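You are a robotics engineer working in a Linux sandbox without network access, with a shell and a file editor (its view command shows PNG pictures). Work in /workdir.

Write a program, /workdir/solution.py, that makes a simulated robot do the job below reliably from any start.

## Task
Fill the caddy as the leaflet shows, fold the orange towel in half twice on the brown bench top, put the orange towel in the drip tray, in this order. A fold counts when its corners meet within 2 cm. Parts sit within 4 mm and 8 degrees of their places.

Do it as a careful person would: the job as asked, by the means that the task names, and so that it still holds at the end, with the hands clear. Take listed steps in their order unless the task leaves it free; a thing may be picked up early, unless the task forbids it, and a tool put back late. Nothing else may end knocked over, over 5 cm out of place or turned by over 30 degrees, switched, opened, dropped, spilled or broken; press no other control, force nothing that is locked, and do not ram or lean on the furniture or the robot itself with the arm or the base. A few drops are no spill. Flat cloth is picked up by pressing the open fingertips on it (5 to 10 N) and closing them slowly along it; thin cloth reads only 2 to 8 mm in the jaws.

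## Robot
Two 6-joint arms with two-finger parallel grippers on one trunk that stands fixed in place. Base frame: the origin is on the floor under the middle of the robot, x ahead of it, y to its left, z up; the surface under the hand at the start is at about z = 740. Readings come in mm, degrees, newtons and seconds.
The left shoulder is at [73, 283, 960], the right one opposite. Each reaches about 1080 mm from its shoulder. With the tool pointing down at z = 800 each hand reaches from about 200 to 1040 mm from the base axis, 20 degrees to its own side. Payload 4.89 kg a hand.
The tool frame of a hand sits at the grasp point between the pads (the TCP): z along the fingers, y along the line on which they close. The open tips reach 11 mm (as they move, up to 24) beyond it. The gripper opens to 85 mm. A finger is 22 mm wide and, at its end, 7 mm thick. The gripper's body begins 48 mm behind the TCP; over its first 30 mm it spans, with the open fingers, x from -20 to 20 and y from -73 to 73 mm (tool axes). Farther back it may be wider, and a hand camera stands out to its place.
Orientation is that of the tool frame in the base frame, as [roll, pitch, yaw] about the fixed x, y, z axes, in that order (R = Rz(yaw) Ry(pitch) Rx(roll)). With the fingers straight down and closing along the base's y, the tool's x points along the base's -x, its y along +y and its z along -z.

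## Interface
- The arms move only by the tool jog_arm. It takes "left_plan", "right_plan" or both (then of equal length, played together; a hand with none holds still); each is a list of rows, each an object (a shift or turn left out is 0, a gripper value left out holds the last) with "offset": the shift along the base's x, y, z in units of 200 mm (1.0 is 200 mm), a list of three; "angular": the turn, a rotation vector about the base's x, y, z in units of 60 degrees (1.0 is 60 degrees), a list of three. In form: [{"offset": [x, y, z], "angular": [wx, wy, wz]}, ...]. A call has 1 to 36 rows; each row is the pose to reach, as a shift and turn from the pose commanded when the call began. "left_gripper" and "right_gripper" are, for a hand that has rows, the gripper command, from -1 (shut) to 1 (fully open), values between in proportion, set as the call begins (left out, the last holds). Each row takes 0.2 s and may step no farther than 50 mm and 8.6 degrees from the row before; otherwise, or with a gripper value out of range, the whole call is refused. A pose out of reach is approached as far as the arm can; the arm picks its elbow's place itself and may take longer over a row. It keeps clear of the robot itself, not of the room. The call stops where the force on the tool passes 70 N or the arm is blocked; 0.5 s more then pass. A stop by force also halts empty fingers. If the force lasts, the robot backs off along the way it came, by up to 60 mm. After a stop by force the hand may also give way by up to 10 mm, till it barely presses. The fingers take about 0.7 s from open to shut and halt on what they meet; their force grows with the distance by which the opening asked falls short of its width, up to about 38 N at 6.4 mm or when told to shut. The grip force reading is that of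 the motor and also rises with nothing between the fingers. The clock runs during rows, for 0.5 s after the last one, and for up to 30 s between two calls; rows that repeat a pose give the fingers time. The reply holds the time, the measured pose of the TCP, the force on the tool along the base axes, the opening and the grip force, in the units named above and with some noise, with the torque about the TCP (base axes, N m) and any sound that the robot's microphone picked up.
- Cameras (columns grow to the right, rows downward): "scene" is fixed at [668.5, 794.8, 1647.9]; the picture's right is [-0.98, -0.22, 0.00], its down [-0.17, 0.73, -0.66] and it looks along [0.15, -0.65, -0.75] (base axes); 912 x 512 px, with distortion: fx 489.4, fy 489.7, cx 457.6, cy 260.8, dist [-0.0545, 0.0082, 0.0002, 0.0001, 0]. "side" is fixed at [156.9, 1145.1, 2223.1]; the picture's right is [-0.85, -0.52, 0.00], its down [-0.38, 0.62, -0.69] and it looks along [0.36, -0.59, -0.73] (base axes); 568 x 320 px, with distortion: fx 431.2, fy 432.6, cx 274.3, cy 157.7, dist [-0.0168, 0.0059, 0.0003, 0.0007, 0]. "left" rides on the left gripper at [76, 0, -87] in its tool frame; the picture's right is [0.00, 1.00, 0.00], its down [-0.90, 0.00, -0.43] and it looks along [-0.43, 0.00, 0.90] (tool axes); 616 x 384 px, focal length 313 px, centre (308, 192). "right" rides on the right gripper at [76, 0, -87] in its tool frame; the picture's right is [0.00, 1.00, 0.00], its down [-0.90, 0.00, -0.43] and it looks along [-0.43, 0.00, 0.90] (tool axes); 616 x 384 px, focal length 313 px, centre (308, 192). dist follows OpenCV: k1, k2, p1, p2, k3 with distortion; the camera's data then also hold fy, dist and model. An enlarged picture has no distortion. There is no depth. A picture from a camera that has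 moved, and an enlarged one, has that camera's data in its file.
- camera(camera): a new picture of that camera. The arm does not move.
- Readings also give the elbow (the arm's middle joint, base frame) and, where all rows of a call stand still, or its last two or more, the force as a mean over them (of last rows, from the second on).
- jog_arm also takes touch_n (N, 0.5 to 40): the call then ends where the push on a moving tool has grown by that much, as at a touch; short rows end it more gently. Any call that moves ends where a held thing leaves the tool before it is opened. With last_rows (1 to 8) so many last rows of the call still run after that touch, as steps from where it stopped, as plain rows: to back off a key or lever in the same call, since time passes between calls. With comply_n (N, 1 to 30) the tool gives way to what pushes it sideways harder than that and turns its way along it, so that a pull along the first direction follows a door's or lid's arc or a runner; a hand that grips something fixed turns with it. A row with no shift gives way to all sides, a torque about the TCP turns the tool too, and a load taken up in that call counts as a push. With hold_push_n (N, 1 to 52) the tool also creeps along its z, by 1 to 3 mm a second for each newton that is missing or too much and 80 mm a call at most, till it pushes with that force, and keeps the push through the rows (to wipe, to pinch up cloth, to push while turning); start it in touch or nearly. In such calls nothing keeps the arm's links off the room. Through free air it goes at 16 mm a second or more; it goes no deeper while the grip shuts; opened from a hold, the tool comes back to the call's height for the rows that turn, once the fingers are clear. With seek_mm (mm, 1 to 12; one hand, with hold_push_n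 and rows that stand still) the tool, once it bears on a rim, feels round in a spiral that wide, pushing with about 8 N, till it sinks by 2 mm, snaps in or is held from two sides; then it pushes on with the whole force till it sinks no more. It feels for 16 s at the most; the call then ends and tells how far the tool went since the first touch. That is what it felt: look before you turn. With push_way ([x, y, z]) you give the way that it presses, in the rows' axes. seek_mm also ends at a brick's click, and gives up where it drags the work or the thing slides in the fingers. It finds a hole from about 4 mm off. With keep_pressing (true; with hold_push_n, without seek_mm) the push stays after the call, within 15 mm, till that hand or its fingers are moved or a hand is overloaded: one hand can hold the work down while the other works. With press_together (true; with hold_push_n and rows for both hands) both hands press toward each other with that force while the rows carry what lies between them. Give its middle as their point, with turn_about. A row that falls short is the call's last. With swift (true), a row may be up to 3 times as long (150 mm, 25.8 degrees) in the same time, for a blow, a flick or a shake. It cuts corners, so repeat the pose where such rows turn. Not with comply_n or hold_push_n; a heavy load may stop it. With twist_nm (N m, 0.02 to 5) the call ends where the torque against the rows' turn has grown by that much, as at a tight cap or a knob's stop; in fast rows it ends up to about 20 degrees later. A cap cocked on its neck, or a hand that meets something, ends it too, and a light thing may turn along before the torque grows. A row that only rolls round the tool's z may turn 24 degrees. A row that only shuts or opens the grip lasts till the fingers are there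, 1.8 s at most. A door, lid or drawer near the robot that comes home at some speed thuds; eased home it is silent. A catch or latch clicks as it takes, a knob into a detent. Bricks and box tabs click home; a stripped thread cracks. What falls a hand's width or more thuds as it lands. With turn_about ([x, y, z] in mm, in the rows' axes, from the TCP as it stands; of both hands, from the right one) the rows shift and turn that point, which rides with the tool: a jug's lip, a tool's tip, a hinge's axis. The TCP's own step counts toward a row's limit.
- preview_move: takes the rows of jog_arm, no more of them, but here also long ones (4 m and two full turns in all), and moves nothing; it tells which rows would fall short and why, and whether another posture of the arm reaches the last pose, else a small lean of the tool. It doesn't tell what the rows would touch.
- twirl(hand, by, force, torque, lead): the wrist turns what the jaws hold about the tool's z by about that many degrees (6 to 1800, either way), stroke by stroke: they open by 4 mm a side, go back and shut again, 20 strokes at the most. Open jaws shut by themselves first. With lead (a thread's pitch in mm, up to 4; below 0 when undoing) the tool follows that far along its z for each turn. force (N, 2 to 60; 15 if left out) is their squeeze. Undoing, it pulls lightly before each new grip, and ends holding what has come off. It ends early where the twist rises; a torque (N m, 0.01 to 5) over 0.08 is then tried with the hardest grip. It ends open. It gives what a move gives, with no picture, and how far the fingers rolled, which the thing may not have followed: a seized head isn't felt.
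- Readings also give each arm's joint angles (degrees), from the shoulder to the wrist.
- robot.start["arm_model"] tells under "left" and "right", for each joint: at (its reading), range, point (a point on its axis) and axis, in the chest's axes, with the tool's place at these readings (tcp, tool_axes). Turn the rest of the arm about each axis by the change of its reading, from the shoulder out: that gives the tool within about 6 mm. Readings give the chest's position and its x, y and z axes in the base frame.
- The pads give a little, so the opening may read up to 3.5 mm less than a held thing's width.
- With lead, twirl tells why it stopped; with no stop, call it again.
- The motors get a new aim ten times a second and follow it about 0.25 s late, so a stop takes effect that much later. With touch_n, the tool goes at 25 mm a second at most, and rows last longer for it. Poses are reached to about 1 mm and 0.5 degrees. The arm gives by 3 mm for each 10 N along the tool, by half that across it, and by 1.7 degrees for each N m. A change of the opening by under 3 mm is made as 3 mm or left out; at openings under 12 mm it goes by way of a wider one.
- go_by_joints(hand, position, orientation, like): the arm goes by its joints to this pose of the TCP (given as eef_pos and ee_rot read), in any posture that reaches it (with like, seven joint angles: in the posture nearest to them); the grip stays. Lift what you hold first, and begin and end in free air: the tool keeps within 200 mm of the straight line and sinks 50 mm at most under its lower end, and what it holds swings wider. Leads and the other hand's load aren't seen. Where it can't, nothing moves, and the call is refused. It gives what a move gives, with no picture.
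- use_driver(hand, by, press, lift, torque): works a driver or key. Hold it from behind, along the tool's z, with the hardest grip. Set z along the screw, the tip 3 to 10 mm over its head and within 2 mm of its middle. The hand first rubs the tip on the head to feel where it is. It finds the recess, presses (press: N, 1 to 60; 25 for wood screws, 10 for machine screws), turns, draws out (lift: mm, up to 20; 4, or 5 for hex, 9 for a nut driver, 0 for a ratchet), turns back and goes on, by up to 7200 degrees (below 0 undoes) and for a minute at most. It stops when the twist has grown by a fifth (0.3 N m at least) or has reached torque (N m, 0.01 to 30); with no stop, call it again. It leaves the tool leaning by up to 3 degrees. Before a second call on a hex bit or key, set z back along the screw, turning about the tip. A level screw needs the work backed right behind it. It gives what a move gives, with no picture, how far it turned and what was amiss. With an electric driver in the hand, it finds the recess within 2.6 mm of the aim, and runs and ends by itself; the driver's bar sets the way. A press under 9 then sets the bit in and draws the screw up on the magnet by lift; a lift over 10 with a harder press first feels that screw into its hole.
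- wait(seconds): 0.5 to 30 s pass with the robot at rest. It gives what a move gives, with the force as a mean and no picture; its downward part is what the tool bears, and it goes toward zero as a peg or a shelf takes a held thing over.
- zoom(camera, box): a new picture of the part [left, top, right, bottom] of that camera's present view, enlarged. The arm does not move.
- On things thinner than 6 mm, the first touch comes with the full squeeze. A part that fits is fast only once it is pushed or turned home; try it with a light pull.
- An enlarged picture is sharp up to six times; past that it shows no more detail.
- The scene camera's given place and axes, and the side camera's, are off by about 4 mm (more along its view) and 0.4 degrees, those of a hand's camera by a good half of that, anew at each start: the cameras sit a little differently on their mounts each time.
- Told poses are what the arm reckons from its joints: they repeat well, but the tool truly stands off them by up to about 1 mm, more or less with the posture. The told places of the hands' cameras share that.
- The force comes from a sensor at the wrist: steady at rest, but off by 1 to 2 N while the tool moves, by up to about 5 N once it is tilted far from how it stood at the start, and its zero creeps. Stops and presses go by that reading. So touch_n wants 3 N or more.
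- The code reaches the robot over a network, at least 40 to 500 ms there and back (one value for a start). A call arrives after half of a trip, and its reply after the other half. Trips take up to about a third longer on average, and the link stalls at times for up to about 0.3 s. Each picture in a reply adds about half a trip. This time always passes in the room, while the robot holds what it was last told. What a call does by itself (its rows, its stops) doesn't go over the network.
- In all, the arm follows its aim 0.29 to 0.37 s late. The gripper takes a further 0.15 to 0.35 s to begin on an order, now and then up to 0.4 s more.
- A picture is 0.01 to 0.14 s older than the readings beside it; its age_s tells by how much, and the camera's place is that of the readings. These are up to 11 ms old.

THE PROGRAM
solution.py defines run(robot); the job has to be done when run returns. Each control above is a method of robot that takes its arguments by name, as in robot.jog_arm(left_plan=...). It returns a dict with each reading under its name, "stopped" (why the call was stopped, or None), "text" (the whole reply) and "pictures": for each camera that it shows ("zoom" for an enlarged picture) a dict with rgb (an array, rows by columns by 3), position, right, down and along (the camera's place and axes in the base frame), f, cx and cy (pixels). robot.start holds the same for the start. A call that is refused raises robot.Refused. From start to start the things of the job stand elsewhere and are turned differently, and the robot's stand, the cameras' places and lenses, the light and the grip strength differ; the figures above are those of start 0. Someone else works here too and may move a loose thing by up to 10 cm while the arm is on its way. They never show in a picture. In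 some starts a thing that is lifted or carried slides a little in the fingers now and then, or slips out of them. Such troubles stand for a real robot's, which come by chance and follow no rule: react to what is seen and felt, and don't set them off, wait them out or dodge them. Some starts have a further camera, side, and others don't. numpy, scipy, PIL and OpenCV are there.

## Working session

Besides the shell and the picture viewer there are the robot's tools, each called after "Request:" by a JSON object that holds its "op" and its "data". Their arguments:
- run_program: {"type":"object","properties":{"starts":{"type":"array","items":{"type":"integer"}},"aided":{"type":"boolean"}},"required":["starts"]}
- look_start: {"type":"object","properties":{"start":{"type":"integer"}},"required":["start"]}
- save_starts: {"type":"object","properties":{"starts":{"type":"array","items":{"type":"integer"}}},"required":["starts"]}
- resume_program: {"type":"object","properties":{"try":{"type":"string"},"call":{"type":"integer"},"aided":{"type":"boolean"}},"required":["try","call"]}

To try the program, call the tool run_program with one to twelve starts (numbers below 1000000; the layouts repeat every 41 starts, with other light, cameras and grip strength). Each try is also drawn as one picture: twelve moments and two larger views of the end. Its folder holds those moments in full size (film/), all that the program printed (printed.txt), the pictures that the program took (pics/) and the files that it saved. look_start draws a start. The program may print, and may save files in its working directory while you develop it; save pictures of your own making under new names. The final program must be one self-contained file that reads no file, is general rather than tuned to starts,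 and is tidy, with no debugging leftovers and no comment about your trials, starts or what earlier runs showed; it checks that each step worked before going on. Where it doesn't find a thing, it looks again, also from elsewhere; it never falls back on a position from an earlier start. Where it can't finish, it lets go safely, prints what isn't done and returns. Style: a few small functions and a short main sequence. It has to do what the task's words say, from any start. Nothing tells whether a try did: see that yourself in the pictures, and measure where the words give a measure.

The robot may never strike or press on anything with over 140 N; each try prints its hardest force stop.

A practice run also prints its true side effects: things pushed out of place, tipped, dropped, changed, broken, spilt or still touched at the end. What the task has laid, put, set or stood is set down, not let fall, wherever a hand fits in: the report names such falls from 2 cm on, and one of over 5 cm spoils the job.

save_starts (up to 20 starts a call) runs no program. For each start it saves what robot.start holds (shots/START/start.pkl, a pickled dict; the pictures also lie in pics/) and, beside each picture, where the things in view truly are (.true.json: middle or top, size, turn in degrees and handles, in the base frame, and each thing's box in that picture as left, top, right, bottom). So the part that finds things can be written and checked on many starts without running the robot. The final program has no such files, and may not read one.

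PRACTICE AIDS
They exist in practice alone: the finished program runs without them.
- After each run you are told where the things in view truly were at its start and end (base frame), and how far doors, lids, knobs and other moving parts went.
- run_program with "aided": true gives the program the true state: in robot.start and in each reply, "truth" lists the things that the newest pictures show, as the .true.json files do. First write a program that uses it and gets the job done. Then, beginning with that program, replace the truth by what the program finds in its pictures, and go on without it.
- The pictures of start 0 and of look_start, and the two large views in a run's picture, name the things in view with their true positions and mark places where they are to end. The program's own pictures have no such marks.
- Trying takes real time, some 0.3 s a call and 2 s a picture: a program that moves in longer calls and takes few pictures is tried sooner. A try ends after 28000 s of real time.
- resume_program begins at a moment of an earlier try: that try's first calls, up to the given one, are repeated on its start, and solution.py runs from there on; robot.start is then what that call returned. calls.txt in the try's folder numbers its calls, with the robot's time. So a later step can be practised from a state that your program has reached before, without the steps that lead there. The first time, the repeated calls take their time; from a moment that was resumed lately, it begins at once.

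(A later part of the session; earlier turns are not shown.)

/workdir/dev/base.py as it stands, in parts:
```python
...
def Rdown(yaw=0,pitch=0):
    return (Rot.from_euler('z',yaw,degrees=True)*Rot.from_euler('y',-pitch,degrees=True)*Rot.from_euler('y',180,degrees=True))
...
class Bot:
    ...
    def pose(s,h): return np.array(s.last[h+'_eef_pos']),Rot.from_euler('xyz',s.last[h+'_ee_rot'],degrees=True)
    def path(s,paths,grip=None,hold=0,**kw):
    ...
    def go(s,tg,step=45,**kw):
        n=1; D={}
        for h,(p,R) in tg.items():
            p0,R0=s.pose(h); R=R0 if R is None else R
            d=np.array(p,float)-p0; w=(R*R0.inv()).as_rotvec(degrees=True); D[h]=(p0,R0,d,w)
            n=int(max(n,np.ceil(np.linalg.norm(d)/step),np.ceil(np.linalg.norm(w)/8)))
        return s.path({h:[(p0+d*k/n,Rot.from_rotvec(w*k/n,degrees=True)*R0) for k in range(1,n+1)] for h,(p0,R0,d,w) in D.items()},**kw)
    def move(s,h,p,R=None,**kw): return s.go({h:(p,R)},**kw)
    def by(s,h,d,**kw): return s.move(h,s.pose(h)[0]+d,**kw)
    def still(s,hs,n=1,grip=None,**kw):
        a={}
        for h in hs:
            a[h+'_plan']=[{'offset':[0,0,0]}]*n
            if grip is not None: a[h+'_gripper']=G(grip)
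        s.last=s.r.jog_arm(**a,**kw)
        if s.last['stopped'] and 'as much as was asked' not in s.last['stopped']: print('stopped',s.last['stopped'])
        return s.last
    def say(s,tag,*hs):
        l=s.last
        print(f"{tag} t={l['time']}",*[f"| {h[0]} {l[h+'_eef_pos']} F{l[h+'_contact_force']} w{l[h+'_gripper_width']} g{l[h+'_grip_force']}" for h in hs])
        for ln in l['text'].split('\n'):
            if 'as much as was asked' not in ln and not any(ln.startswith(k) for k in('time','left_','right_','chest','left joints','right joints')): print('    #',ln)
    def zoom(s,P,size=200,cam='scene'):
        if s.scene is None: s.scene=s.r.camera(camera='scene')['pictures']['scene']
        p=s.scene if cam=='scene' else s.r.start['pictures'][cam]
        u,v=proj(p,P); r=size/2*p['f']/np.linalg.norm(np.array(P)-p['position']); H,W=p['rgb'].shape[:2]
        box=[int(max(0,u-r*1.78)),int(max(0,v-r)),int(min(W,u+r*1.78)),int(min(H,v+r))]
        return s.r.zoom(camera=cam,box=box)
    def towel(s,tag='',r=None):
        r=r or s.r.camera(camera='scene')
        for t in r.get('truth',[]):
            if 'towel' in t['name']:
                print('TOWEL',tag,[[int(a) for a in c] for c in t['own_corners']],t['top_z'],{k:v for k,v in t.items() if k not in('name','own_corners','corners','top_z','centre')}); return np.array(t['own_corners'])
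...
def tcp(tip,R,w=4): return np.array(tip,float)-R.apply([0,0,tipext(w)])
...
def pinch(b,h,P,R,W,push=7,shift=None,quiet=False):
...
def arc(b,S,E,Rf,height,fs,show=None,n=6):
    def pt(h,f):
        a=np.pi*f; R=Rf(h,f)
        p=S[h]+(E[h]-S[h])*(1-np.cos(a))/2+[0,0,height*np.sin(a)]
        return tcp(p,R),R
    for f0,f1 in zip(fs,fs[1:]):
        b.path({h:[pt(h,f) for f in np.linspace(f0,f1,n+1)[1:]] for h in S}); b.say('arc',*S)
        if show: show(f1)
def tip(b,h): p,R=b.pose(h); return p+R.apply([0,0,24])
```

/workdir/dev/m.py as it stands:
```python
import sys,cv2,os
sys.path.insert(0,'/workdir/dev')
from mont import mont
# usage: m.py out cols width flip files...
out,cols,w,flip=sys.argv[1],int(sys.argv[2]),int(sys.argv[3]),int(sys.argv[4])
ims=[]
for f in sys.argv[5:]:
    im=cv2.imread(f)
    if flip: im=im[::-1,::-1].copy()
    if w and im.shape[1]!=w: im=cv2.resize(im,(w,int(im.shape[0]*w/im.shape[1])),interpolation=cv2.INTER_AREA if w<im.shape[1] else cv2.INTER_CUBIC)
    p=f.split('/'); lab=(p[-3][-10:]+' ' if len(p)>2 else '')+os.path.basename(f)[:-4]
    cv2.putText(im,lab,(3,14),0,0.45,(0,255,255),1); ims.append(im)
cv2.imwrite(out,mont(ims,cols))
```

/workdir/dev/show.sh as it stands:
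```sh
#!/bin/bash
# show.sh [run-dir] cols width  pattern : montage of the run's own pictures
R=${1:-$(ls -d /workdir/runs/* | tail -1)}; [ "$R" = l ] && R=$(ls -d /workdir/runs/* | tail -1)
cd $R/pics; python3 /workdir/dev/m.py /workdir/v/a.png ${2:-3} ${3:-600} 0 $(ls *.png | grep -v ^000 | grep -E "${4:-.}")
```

Request:
{"op": "run_program", "data": {"starts": [12], "aided": true}}

```text
start 12: the program ran to its end; ended at 40 s after 29 calls; force stops 0; side effects: none; picture: runs/007_start12/film.png
truly, at the start (base frame, mm): mains filter middle [935.0, 248.0, 767.0], turned -50.0 degrees; grease tub middle [850.0, 507.0, 759.0], turned -89.0 degrees; blanking cap middle [845.0, 281.0, 750.0], turned -83.0 degrees; door catch middle [937.0, 321.0, 754.0], turned -82.0 degrees; sealed bearing middle [843.0, 349.0, 747.0], turned -67.0 degrees; thermostat middle [1050.0, 487.0, 755.0], turned -91.0 degrees; tape reel middle [989.0, 395.0, 748.0], turned -101.0 degrees; motor brush middle [840.0, 449.0, 754.0], turned -99.0 degrees; orange towel middle [805.0, -15.0, 744.0], its own corners [[671.0, -225.0, 743.0], [944.0, -225.0, 743.0], [953.0, 192.0, 743.0], [657.0, 194.0, 744.0]], 99% lying open; brown bench top top [960.0, 0.0, 740.0], turned -90.0 degrees; drip top [898.0, -391.0, 744.0], turned -77.0 degrees; spares caddy middle [710.0, 370.0, 748.0], turned -90.0 degrees; drip tray middle [898.0, -391.0, 752.0], turned -77.0 degrees
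truly, at the end (base frame, mm): mains filter middle [935.0, 248.0, 767.0], turned -50.0 degrees; grease tub middle [850.0, 507.0, 759.0], turned -89.0 degrees; blanking cap middle [845.0, 281.0, 750.0], turned -83.0 degrees; door catch middle [937.0, 321.0, 754.0], turned -82.0 degrees; sealed bearing middle [843.0, 349.0, 747.0], turned -67.0 degrees; thermostat middle [1050.0, 487.0, 755.0], turned -91.0 degrees; tape reel middle [989.0, 395.0, 748.0], turned -101.0 degrees; motor brush middle [840.0, 449.0, 754.0], turned -99.0 degrees; orange towel middle [707.0, -4.0, 746.0], its own corners [[655.0, -214.0, 743.0], [580.0, -161.0, 743.0], [636.0, 203.0, 745.0], [666.0, 183.0, 743.0]], 55% lying open; brown bench top top [960.0, 0.0, 740.0], turned -90.0 degrees; drip top [898.0, -391.0, 744.0], turned -77.0 degrees; spares caddy middle [710.0, 370.0, 748.0], turned -90.0 degrees; drip tray middle [898.0, -391.0, 752.0], turned -77.0 degrees
TOWEL start [[671, -225, 743], [944, -225, 743], [953, 192, 743], [657, 194, 744]] 769.0 {'lies_open': 0.99}
shut t=10.7 | r [932.2, -195.6, 768.0] F[0.6, 2.0, 7.3] w4.8 g20.4
TOWEL r [[664, -225, 743], [945, -211, 743], [965, 170, 743], [667, 193, 744]] 756.0 {'lies_open': 0.97}
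shut t=24.6 | l [952.3, 137.4, 768.0] F[-0.4, -7.0, 7.3] w6.4 g10.1
TOWEL l [[664, -225, 743], [944, -210, 743], [967, 151, 742], [672, 194, 743]] 758.0 {'lies_open': 0.95}
arc t=26.9 | l [907.1, 141.6, 838.6] F[0.0, -10.7, -1.2] w6.4 g10.1 | r [889.0, -192.3, 842.2] F[1.5, 10.8, 0.6] w4.8 g20.9
TOWEL 0.25 [[664, -225, 743], [906, -204, 806], [928, 149, 800], [671, 194, 744]] 832.0 {'lies_open': 0.83}
arc t=29.0 | l [807.6, 148.4, 876.4] F[-0.4, -17.4, -1.7] w8.0 g13.5 | r [793.3, -192.7, 876.8] F[1.8, 16.9, 1.2] w5.1 g20.8
TOWEL 0.5 [[664, -225, 743], [817, -203, 843], [836, 153, 842], [671, 193, 744]] 869.0 {'lies_open': 0.54}
arc t=31.2 | l [707.0, 158.8, 846.7] F[-0.6, -26.5, -1.8] w10.4 g18.1 | r [697.7, -192.3, 847.4] F[2.2, 26.1, 1.7] w8.3 g21.3
TOWEL 0.75 [[664, -225, 743], [728, -202, 817], [742, 160, 818], [671, 193, 744]] 843.0 {'lies_open': 0.43}
stopped stopped in row 6 (right hand): the held thing left the tool; the commanded pose is now the measured one
arc t=33.9 | l [666.2, 173.9, 774.3] F[-0.1, -1.6, 0.2] w4.8 g20.8 | r [657.4, -205.1, 770.5] F[2.1, -0.1, 2.8] w0.0 g17.1
    # stopped in row 6 (right hand): the held thing left the tool; the commanded pose is now the measured one
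TOWEL 1 [[655, -214, 743], [582, -162, 743], [706, 181, 755], [672, 197, 742]] 773.0 {'lies_open': 0.52}
TOWEL end [[655, -214, 743], [580, -161, 743], [636, 203, 745], [666, 183, 743]] 761.0 {'lies_open': 0.55}
```

```bash
cd /workdir; dev/show.sh l 3 560 'zoom|right|left'
```

```text
(no output)
```

View /workdir/v/a.png

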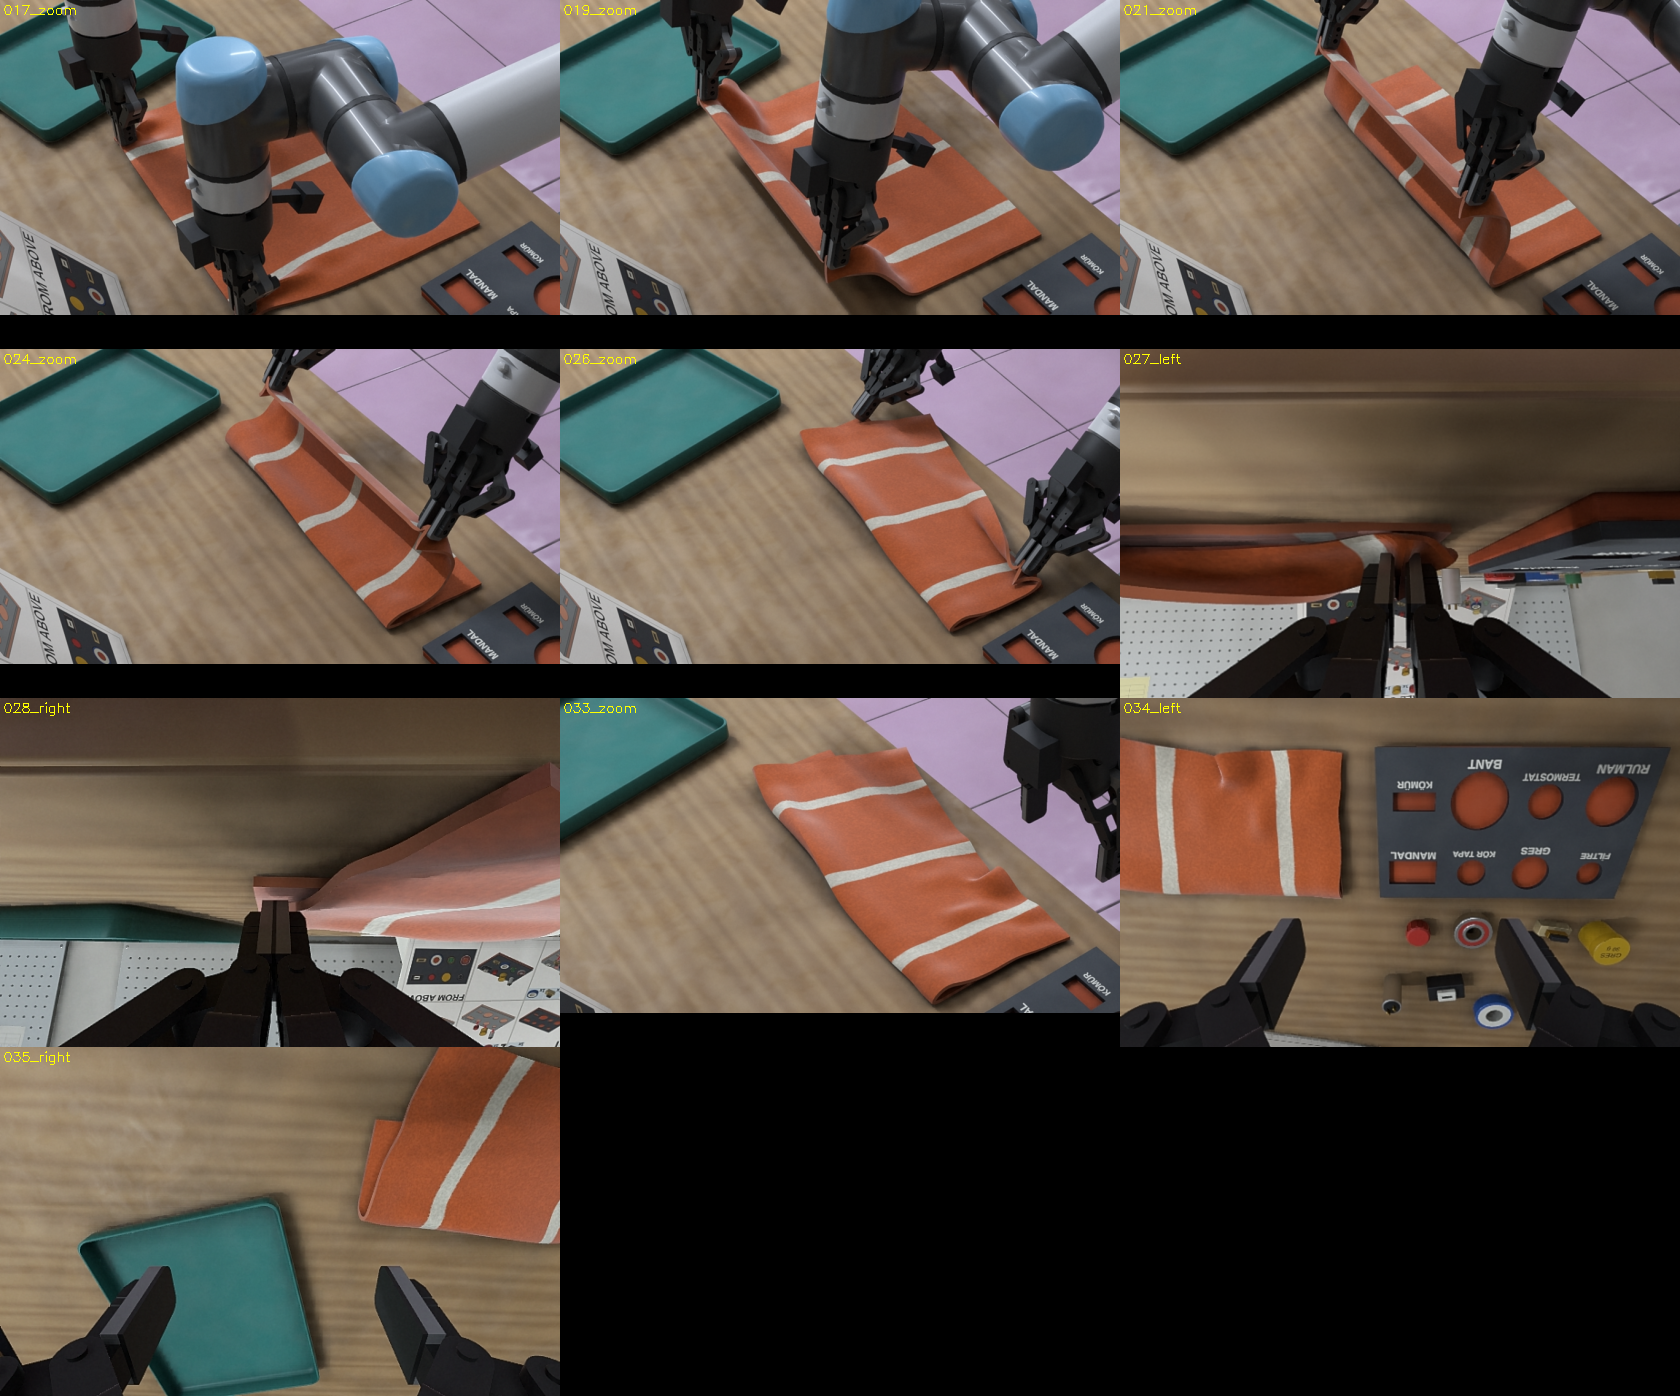

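```bash
cd /workdir; cat >> dev/base.py <<'E'
def Ry(a): return Rot.from_euler('y',-a,degrees=True)
def Rx(a): return Rot.from_euler('x',a,degrees=True)
E
cat dev/base.py > solution.py; cat >> solution.py <<'E'
def run(robot):
    b=Bot(robot); W=42; end=45
    C=b.towel('start')
    R={'left':Rdown(-90),'right':Rdown(90)}
    b.go({'left':([850,200,900],R['left']),'right':([850,-200,900],R['right'])},grip=W)
    pinch(b,'right',C[1]+[-W/2-7,13,0],R['right'],W); C=b.towel('r')
    pinch(b,'left',C[2]+[-W/2-7,-13,0],R['left'],W); C=b.towel('l',b.zoom([805,-15,760],380))
    S={h:tip(b,h) for h in H}
    E={'right':np.array([C[0][0]+40,S['right'][1],760]),'left':np.array([C[3][0]+40,S['left'][1],760])}
    arc(b,S,E,lambda h,f:Ry(end*f)*R[h],90,[0,.25,.5,.75,1],lambda f:b.towel(f,b.zoom([805,50,780],300)))
    for h in H: robot.camera(camera=h)
    b.still(H,3,grip=20);b.towel('open',b.zoom([760,50,760],300))
    b.go({h:(b.pose(h)[0]+[-40,0,60],None) for h in H},step=15)
    b.go({h:([700,b.pose(h)[0][1]*1.5,950],Rdown()) for h in H},grip=85)
    C=b.towel('end',b.zoom([760,-15,760],330))
E
```

```text
(no output)
```

Request:
{"op": "run_program", "data": {"starts": [12], "aided": true}}

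```text
start 12: the program ran to its end; ended at 41 s after 29 calls; force stops 0; side effects: none; picture: runs/008_start12/film.png
truly, at the start (base frame, mm): mains filter middle [935.0, 248.0, 767.0], turned -50.0 degrees; grease tub middle [850.0, 507.0, 759.0], turned -89.0 degrees; blanking cap middle [845.0, 281.0, 750.0], turned -83.0 degrees; door catch middle [937.0, 321.0, 754.0], turned -82.0 degrees; sealed bearing middle [843.0, 349.0, 747.0], turned -67.0 degrees; thermostat middle [1050.0, 487.0, 755.0], turned -91.0 degrees; tape reel middle [989.0, 395.0, 748.0], turned -101.0 degrees; motor brush middle [840.0, 449.0, 754.0], turned -99.0 degrees; orange towel middle [805.0, -15.0, 744.0], its own corners [[671.0, -225.0, 743.0], [944.0, -225.0, 743.0], [953.0, 192.0, 743.0], [657.0, 194.0, 744.0]], 99% lying open; brown bench top top [960.0, 0.0, 740.0], turned -90.0 degrees; drip top [898.0, -391.0, 744.0], turned -77.0 degrees; spares caddy middle [710.0, 370.0, 748.0], turned -90.0 degrees; drip tray middle [898.0, -391.0, 752.0], turned -77.0 degrees
truly, at the end (base frame, mm): mains filter middle [935.0, 248.0, 767.0], turned -50.0 degrees; grease tub middle [850.0, 507.0, 759.0], turned -89.0 degrees; blanking cap middle [845.0, 281.0, 750.0], turned -83.0 degrees; door catch middle [937.0, 321.0, 754.0], turned -82.0 degrees; sealed bearing middle [843.0, 349.0, 747.0], turned -67.0 degrees; thermostat middle [1050.0, 487.0, 755.0], turned -91.0 degrees; tape reel middle [989.0, 395.0, 748.0], turned -101.0 degrees; motor brush middle [840.0, 449.0, 754.0], turned -99.0 degrees; orange towel middle [738.0, -18.0, 746.0], its own corners [[666.0, -221.0, 743.0], [664.0, -225.0, 752.0], [665.0, 185.0, 746.0], [699.0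, 196.0, 743.0]], 51% lying open; brown bench top top [960.0, 0.0, 740.0], turned -90.0 degrees; drip top [898.0, -391.0, 744.0], turned -77.0 degrees; spares caddy middle [710.0, 370.0, 748.0], turned -90.0 degrees; drip tray middle [898.0, -391.0, 752.0], turned -77.0 degrees
TOWEL start [[671, -225, 743], [944, -225, 743], [953, 192, 743], [657, 194, 744]] 769.0 {'lies_open': 0.99}
shut t=13.3 | r [916.3, -211.8, 767.3] F[-1.4, 0.1, 6.9] w3.2 g21.0
TOWEL r [[666, -225, 743], [931, -218, 742], [959, 182, 743], [660, 194, 744]] 755.0 {'lies_open': 0.98}
shut t=22.7 | l [931.3, 168.3, 768.0] F[0.0, -0.8, 7.6] w8.3 g20.2
TOWEL l [[665, -221, 743], [931, -218, 742], [937, 186, 741], [690, 197, 744]] 760.0 {'lies_open': 0.92}
arc t=25.7 | l [897.7, 168.6, 829.1] F[-0.2, -1.2, -0.7] w4.0 g20.4 | r [881.1, -212.2, 832.9] F[0.6, 0.9, 0.5] w2.9 g20.3
TOWEL 0.25 [[665, -221, 743], [902, -213, 796], [903, 188, 804], [693, 197, 744]] 816.0 {'lies_open': 0.81}
arc t=28.8 | l [821.8, 168.6, 864.7] F[-0.1, -1.2, -1.5] w4.0 g20.9 | r [801.1, -211.9, 863.6] F[0.9, 1.2, 1.2] w2.9 g21.0
TOWEL 0.5 [[665, -221, 743], [831, -213, 837], [832, 188, 842], [693, 197, 744]] 852.0 {'lies_open': 0.57}
arc t=31.0 | l [746.5, 168.7, 841.5] F[-0.7, -2.0, -1.9] w4.0 g21.1 | r [723.0, -212.0, 842.4] F[1.6, 1.3, 2.0] w2.9 g21.4
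TOWEL 0.75 [[665, -221, 743], [757, -214, 816], [760, 188, 821], [693, 197, 744]] 836.0 {'lies_open': 0.49}
arc t=33.1 | l [712.1, 168.0, 777.5] F[-0.7, -1.9, -2.1] w4.0 g20.9 | r [687.9, -212.1, 777.1] F[1.7, 1.0, 2.9] w2.9 g20.5
TOWEL 1 [[666, -221, 743], [726, -215, 759], [730, 188, 760], [700, 196, 744]] 774.0 {'lies_open': 0.48}
TOWEL open [[666, -221, 743], [724, -223, 764], [759, 181, 755], [700, 196, 744]] 775.0 {'lies_open': 0.48}
TOWEL end [[666, -221, 743], [664, -225, 752], [665, 185, 746], [699, 196, 743]] 761.0 {'lies_open': 0.51}
```

```bash
cd /workdir; dev/show.sh l 3 560 'zoom|right|left'
```

```text
(no output)
```

View /workdir/v/a.png

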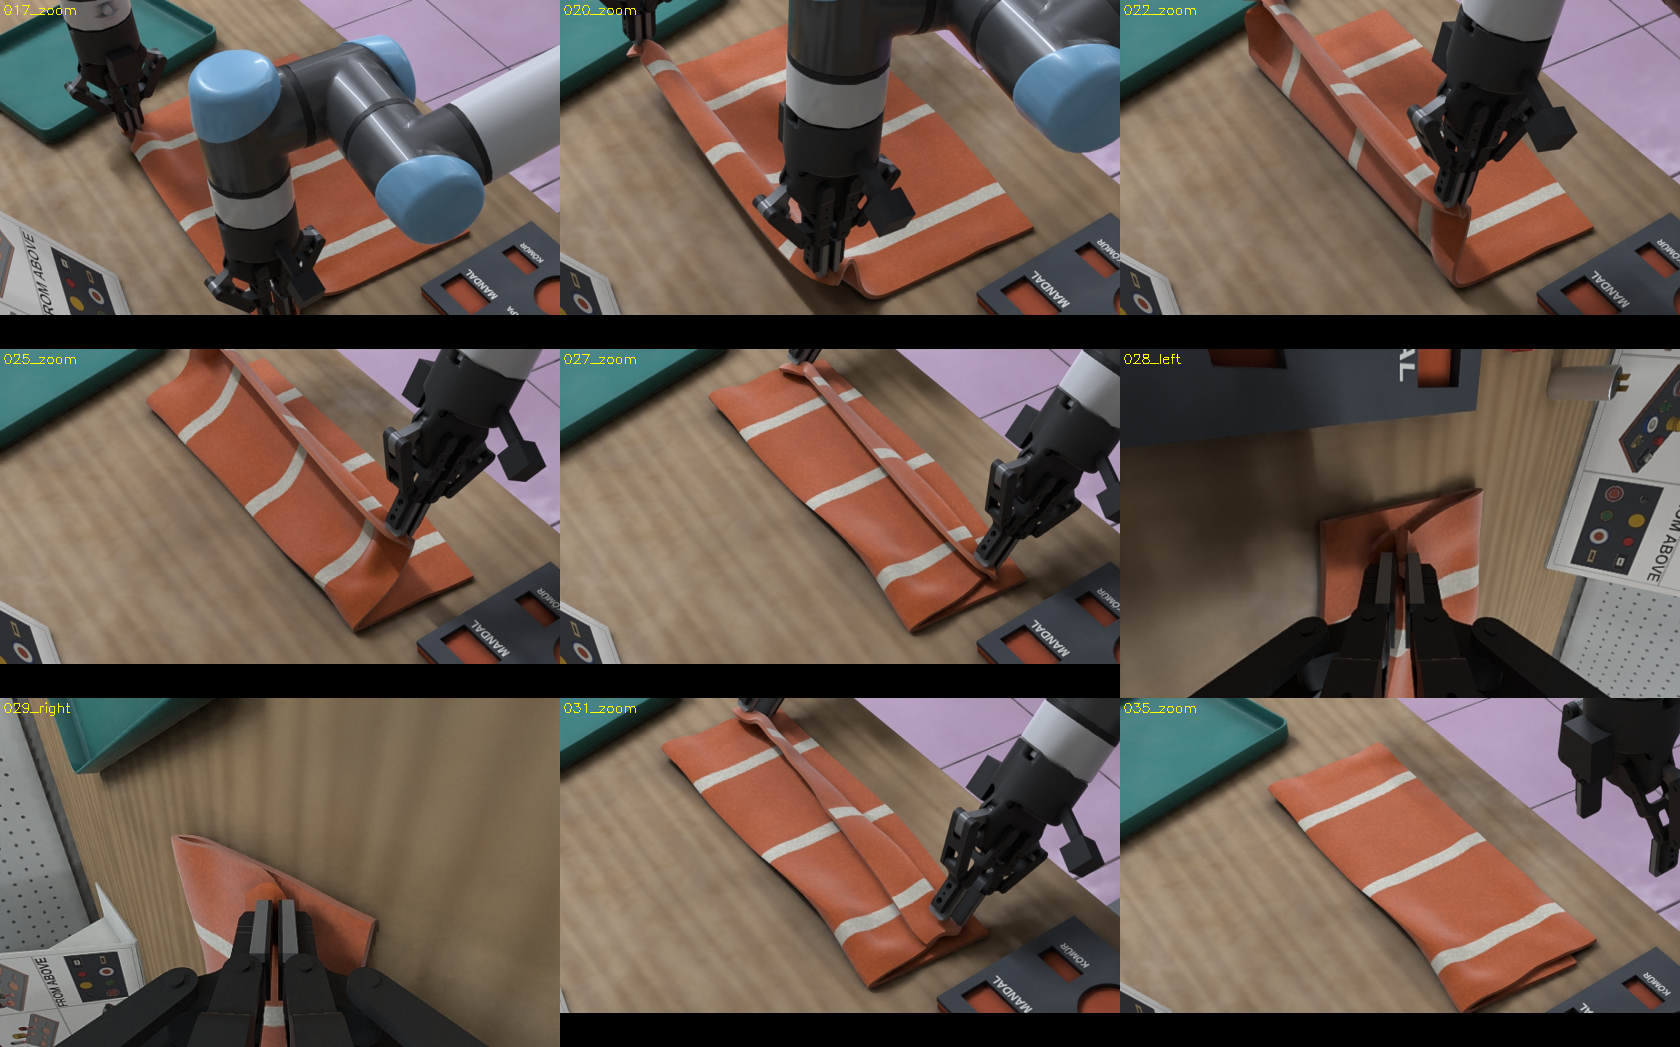

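```bash
cd /workdir; cat >> dev/base.py <<'E'
def pinch2(b,P,R,W,push=7,shift=None):
    hs=list(P)
    b.go({h:(tcp(np.array(P[h])+[0,0,50],R[h]),R[h]) for h in hs},grip=W)
    b.go({h:(tcp(np.array(P[h])+[0,0,6],R[h],W),R[h]) for h in hs},hold=1)
    b.still(hs,8,hold_push_n=push); b.say('press',*hs)
    if shift is None: b.still(hs,4,grip=0,hold_push_n=push)
    else: b.go({h:(b.pose(h)[0]+shift,None) for h in hs},step=np.linalg.norm(shift)/8,grip=0,hold_push_n=push)
    b.say('shut',*hs)
E
cat dev/base.py > solution.py; cat >> solution.py <<'E'
def run(robot):
    b=Bot(robot); W=42; end=45
    C=b.towel('start')
    R={'left':Rdown(-90),'right':Rdown(90)}
    b.go({'left':([850,200,900],R['left']),'right':([850,-200,900],R['right'])},grip=W)
    pinch2(b,{'right':C[1]+[-W/2-7,13,0],'left':C[2]+[-W/2-7,-13,0]},R,W); C=b.towel('shut',b.zoom([905,150,760],200))
    S={h:tip(b,h) for h in H}
    E={'right':np.array([C[0][0]+42,S['right'][1],765]),'left':np.array([C[3][0]+42,S['left'][1],765])}
    arc(b,S,E,lambda h,f:Ry(end*f)*R[h],90,[0,1],lambda f:b.towel(f,b.zoom([740,100,780],250)),n=20)
    b.still(H,3,grip=20);b.towel('open',b.zoom([740,100,780],250))
    b.go({h:(b.pose(h)[0]+[-40,0,60],None) for h in H},step=15)
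    b.go({'left':([600,450,950],Rdown()),'right':([730,100,900],Rdown())},grip=50)
    C=b.towel('fold1',b.zoom([760,-15,760],330))
    h='right'; W=50; R={h:Rdown()}
    pinch2(b,{h:[C[3][0]+70,min(C[2][1],C[3][1])-W/2-7,747]},R,W); C=b.towel('shut',b.zoom([735,150,760],200)); robot.camera(camera=h)
    S={h:tip(b,h)}; E={h:np.array([S[h][0],C[0][1]+50,775])}
    arc(b,S,E,lambda h,f:Rx(end*f)*R[h],130,[0,.3,.6,1],lambda f:b.towel(f,b.zoom([735,-15,800],350)),n=8)
    robot.camera(camera=h)
    b.still([h],3,grip=25)
    b.by(h,[0,-40,60],step=15)
    b.move(h,[620,-200,950],Rdown(),grip=85)
    C=b.towel('fold2',b.zoom([735,-115,760],250))
E
```

```text
(no output)
```

Request:
{"op": "run_program", "data": {"starts": [12], "aided": true}}

```text
start 12: the program ran to its end; ended at 49 s after 31 calls; force stops 0; side effects: none; picture: runs/009_start12/film.png
truly, at the start (base frame, mm): mains filter middle [935.0, 248.0, 767.0], turned -50.0 degrees; grease tub middle [850.0, 507.0, 759.0], turned -89.0 degrees; blanking cap middle [845.0, 281.0, 750.0], turned -83.0 degrees; door catch middle [937.0, 321.0, 754.0], turned -82.0 degrees; sealed bearing middle [843.0, 349.0, 747.0], turned -67.0 degrees; thermostat middle [1050.0, 487.0, 755.0], turned -91.0 degrees; tape reel middle [989.0, 395.0, 748.0], turned -101.0 degrees; motor brush middle [840.0, 449.0, 754.0], turned -99.0 degrees; orange towel middle [805.0, -15.0, 744.0], its own corners [[671.0, -225.0, 743.0], [944.0, -225.0, 743.0], [953.0, 192.0, 743.0], [657.0, 194.0, 744.0]], 99% lying open; brown bench top top [960.0, 0.0, 740.0], turned -90.0 degrees; drip top [898.0, -391.0, 744.0], turned -77.0 degrees; spares caddy middle [710.0, 370.0, 748.0], turned -90.0 degrees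; drip tray middle [898.0, -391.0, 752.0], turned -77.0 degrees
truly, at the end (base frame, mm): mains filter middle [935.0, 248.0, 767.0], turned -50.0 degrees; grease tub middle [850.0, 507.0, 759.0], turned -89.0 degrees; blanking cap middle [845.0, 281.0, 750.0], turned -83.0 degrees; door catch middle [937.0, 321.0, 754.0], turned -82.0 degrees; sealed bearing middle [843.0, 349.0, 747.0], turned -67.0 degrees; thermostat middle [1050.0, 487.0, 755.0], turned -91.0 degrees; tape reel middle [989.0, 395.0, 748.0], turned -101.0 degrees; motor brush middle [840.0, 449.0, 754.0], turned -99.0 degrees; orange towel middle [737.0, -112.0, 758.0], its own corners [[663.0, -207.0, 743.0], [732.0, -204.0, 754.0], [726.0, -236.0, 743.0], [736.0, -97.0, 786.0]], 24% lying open; brown bench top top [960.0, 0.0, 740.0], turned -90.0 degrees; drip top [898.0, -391.0, 744.0], turned -77.0 degrees; spares caddy middle [710.0, 370.0, 748.0], turned -90.0 degrees; drip tray middle [898.0, -391.0, 752.0], turned -77.0 degrees
TOWEL start [[671, -225, 743], [944, -225, 743], [953, 192, 743], [657, 194, 744]] 769.0 {'lies_open': 0.99}
press t=8.4 | r [916.6, -212.4, 765.5] F[-0.8, 0.4, 7.1] w42.4 g0.8 | l [925.7, 179.3, 765.6] F[-1.3, 0.3, 7.1] w42.4 g1.2
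shut t=14.8 | r [916.4, -211.2, 767.7] F[-0.4, 2.1, 7.1] w4.5 g6.0 | l [926.2, 177.6, 767.7] F[-1.1, -2.2, 7.9] w4.0 g20.7
TOWEL shut [[665, -221, 743], [933, -216, 742], [927, 197, 741], [685, 198, 744]] 759.0 {'lies_open': 0.91}
arc t=19.8 | l [708.0, 178.6, 778.6] F[-0.9, -4.1, -2.4] w4.0 g20.6 | r [688.1, -211.9, 779.2] F[2.4, 3.0, 3.3] w3.5 g4.0
TOWEL 1 [[665, -220, 743], [724, -215, 770], [726, 198, 761], [690, 198, 744]] 773.0 {'lies_open': 0.46}
TOWEL open [[665, -220, 743], [730, -220, 771], [755, 181, 760], [687, 196, 744]] 774.0 {'lies_open': 0.46}
TOWEL fold1 [[665, -220, 743], [737, -217, 758], [755, 183, 755], [687, 196, 744]] 770.0 {'lies_open': 0.46}
press t=32.3 | r [757.9, 151.1, 769.5] F[-0.8, -0.7, 6.2] w51.2 g1.1
shut t=35.7 | r [758.5, 151.6, 773.1] F[0.9, 1.4, 6.9] w9.1 g21.4
TOWEL shut [[663, -207, 743], [740, -201, 757], [754, 162, 746], [694, 185, 743]] 773.0 {'lies_open': 0.42}
arc t=38.4 | r [757.8, 81.9, 878.6] F[-0.4, 0.1, -0.6] w8.0 g19.1
TOWEL 0.3 [[663, -207, 743], [739, -202, 757], [754, 100, 849], [700, 117, 815]] 880.0 {'lies_open': 0.35}
arc t=40.9 | r [758.2, -61.3, 911.4] F[-0.7, -0.2, -0.1] w8.0 g18.3
TOWEL 0.6 [[663, -207, 743], [738, -202, 757], [756, -36, 885], [703, -6, 858]] 912.0 {'lies_open': 0.24}
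arc t=43.4 | r [759.0, -174.3, 792.3] F[-1.4, -0.8, 0.5] w7.7 g18.1
TOWEL 1 [[663, -207, 743], [737, -200, 766], [757, -142, 777], [714, -103, 799]] 803.0 {'lies_open': 0.23}
TOWEL fold2 [[663, -207, 743], [732, -204, 754], [726, -236, 743], [736, -97, 786]] 801.0 {'lies_open': 0.24}
```

```bash
cd /workdir; dev/show.sh l 3 560 'zoom|right|left'
```

```text
(no output)
```

View /workdir/v/a.png

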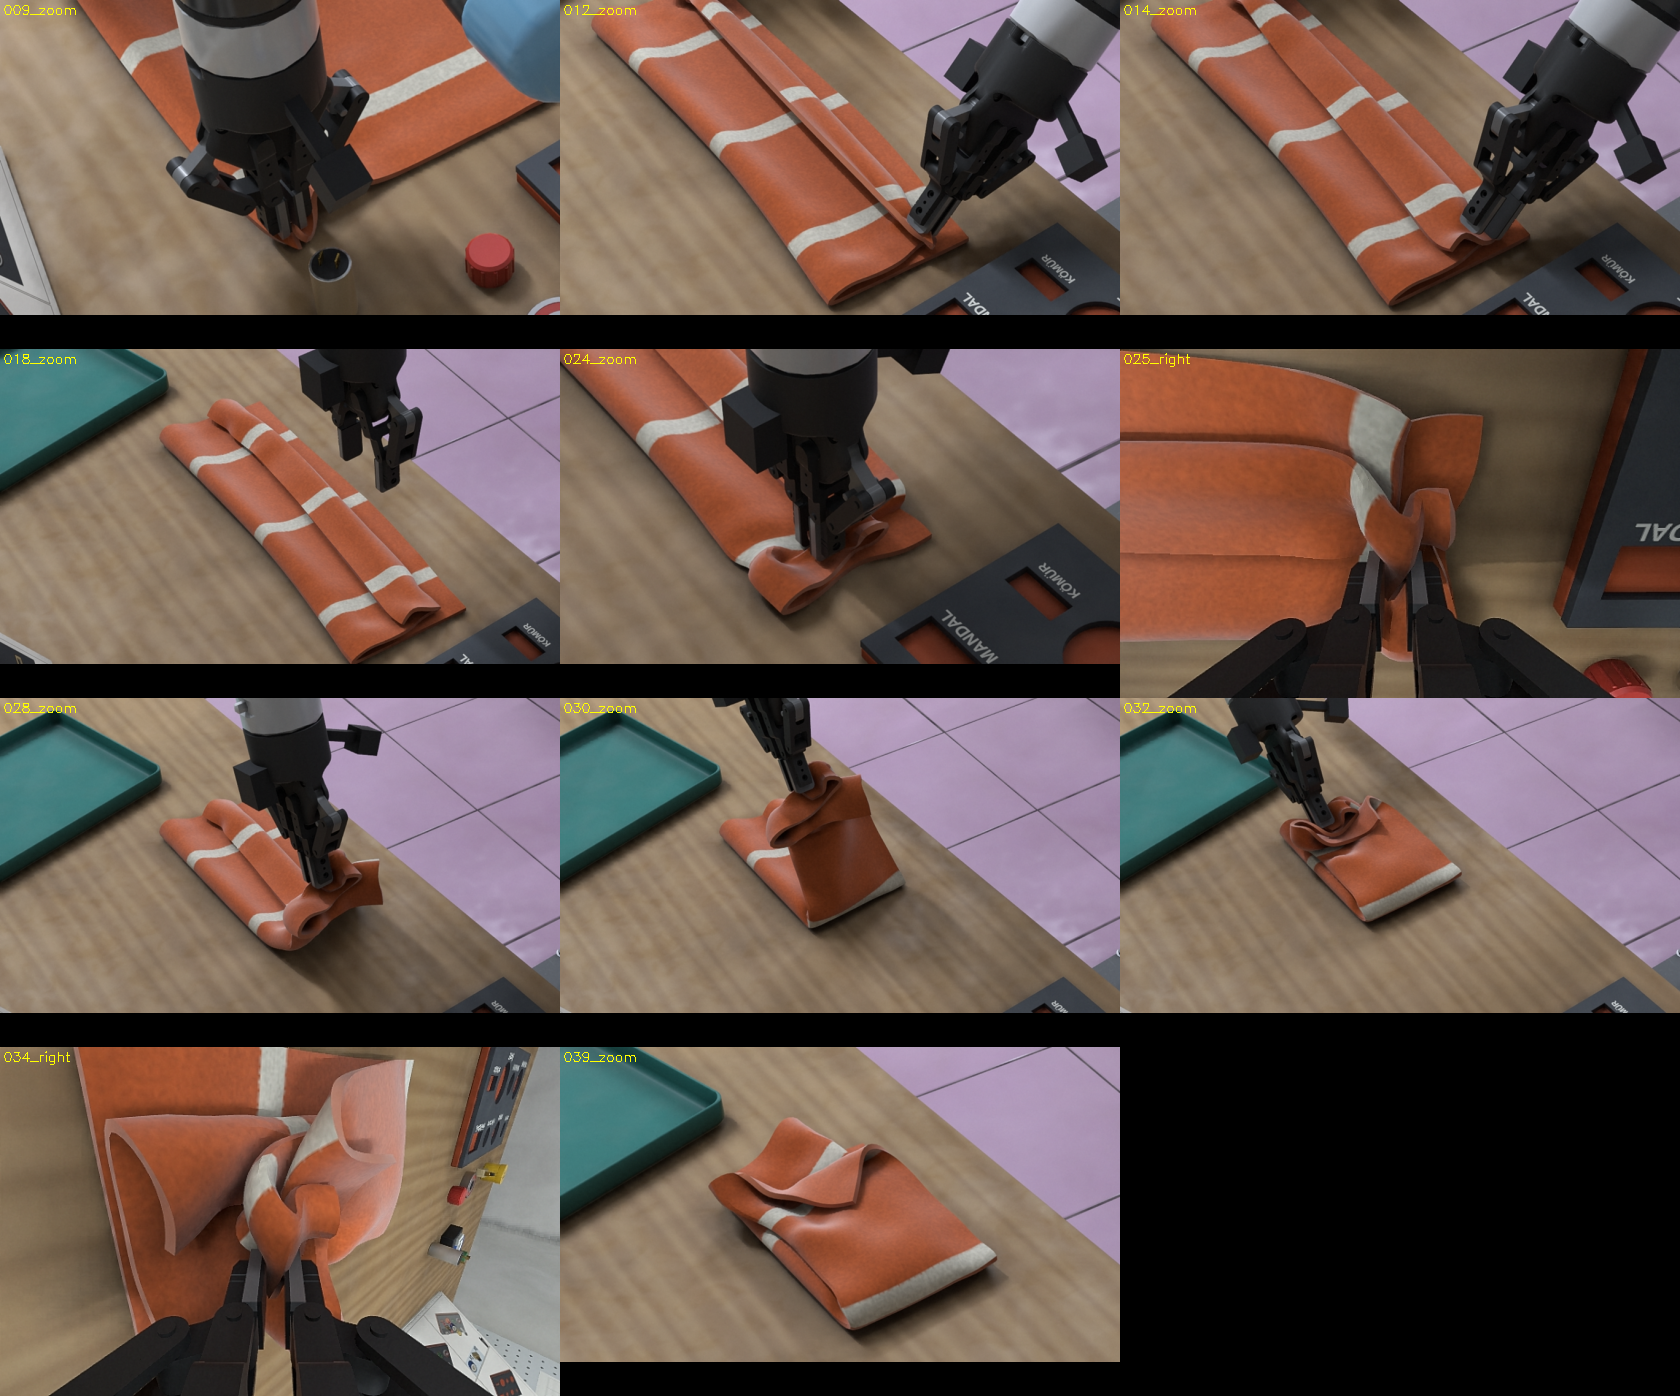

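```bash
cd /workdir; cat >> dev/base.py <<'E'
def tips(b,T,R,w=4,**kw): return b.go({h:(tcp(T[h],R[h],w),R[h]) for h in T},**kw)
def lay(b,hs,R,u,L,lean,zend=12,show=None,zt=740,back=0):
    """hands hold a hanging fold of length L; u: direction in which the fold travels"""
    S={h:tip(b,h) for h in hs}; ax=np.cross(u,[0,0,1.])
    def pt(h,f):
        Rr=Rot.from_rotvec(-ax*lean*min(1,f*1.2),degrees=True)*R[h]
        p=S[h]+np.array(u)*(L+back)*f; p[2]=S[h][2]+(zt+zend-S[h][2])*f
        return tcp(p,Rr),Rr
    for f0,f1 in((0,.5),(.5,1)):
        b.path({h:[pt(h,f) for f in np.linspace(f0,f1,9)[1:]] for h in hs}); b.say('lay',*hs)
        if show: show(f1)
E
cat dev/base.py > solution.py; cat >> solution.py <<'E'
def run(robot):
    b=Bot(robot); W=42
    C=b.towel('start')
    R={'left':Rdown(-90),'right':Rdown(90)}
    b.go({'left':([750,200,900],R['left']),'right':([750,-200,900],R['right'])},grip=10)
    P={'right':C[0]+[25,25,0],'left':C[3]+[25,-25,0]}
    tips(b,{h:P[h]+[0,0,6] for h in H},R,10,hold=1)
    b.still(H,8,hold_push_n=4); b.say('press',*H)
    b.go({'left':(b.pose('left')[0]+[-15,0,0],None),'right':(b.pose('right')[0]+[-35,0,0],None)},step=5,hold_push_n=4)
    b.go({h:(b.pose(h)[0]+[0,0,50],None) for h in H})
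    C=b.towel('flat',b.zoom([805,-15,760],380))
    pinch2(b,{'right':(C[0]+C[1])/2+[0,16,0],'left':(C[2]+C[3])/2+[0,-16,0]},R,W); C=b.towel('shut',b.zoom([805,-15,760],380))
    S={h:tip(b,h) for h in H}
    tips(b,{h:S[h]+[0,0,150] for h in H},R,step=20); b.say('up',*H); C=b.towel('up',b.zoom([805,-15,800],380))
    tips(b,{h:S[h]+[-130,0,150] for h in H},R,step=20,hold=3);C=b.towel('up')
    lay(b,H,R,[1,0,0],135,-40,show=lambda f:b.towel(f,b.zoom([740,50,780],300)))
    b.still(H,3,grip=20);b.towel('open',b.zoom([740,50,780],300))
    b.go({h:(b.pose(h)[0]+[30,0,50],None) for h in H},step=15)
    b.go({'left':([600,450,950],Rdown()),'right':([730,-50,900],Rdown())},grip=50)
    C=b.towel('fold1',b.zoom([760,-15,760],330))
    h='right'; W=50; R={h:Rdown()}
    pinch2(b,{h:C.mean(0)+[70,0,4]},R,W); C=b.towel('shut',b.zoom([735,0,760],300)); robot.camera(camera=h)
    S=tip(b,h)
    tips(b,{h:S+[0,0,215]},R,step=20); b.say('up',h); C=b.towel('up',b.zoom([735,0,850],350))
    tips(b,{h:S+[0,110,215]},R,step=20,hold=3); C=b.towel('up')
    lay(b,[h],R,[0,-1,0],195,-40,zend=20,show=lambda f:b.towel(f,b.zoom([735,0,800],300)))
    b.still([h],3,grip=30)
    b.by(h,[0,-40,60],step=15)
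    b.move(h,[620,-200,950],Rdown(),grip=85)
    C=b.towel('fold2',b.zoom([735,0,760],250))
E
python3 - <<'E'
import sys; sys.path.insert(0,'/workdir/dev')
from base import *
u=[1,0,0]; ax=np.cross(u,[0,0,1.]); print((Rot.from_rotvec(-ax*-40,degrees=True)*Rdown(90)).apply([0,0,1]))
E
```

```text
[ 6.42787610e-01  5.55111512e-17 -7.66044443e-01]
```

```bash
cd /workdir; python3 - <<'E'
s=open('solution.py').read()
s=s.replace("    tips(b,{h:S[h]+[-130,0,150] for h in H},R,step=20,hold=3);C=b.towel('up')\n","")
s=s.replace("lay(b,H,R,[1,0,0],135,-40","lay(b,H,R,[-1,0,0],135,40").replace("+[30,0,50],None","+[-30,0,50],None")
s=s.replace("C.mean(0)+[70,0,4]","C.mean(0)+[-70,0,4]").replace("195,-40,zend","195,40,zend")
open('solution.py','w').write(s)
E
```

```text
(no output)
```

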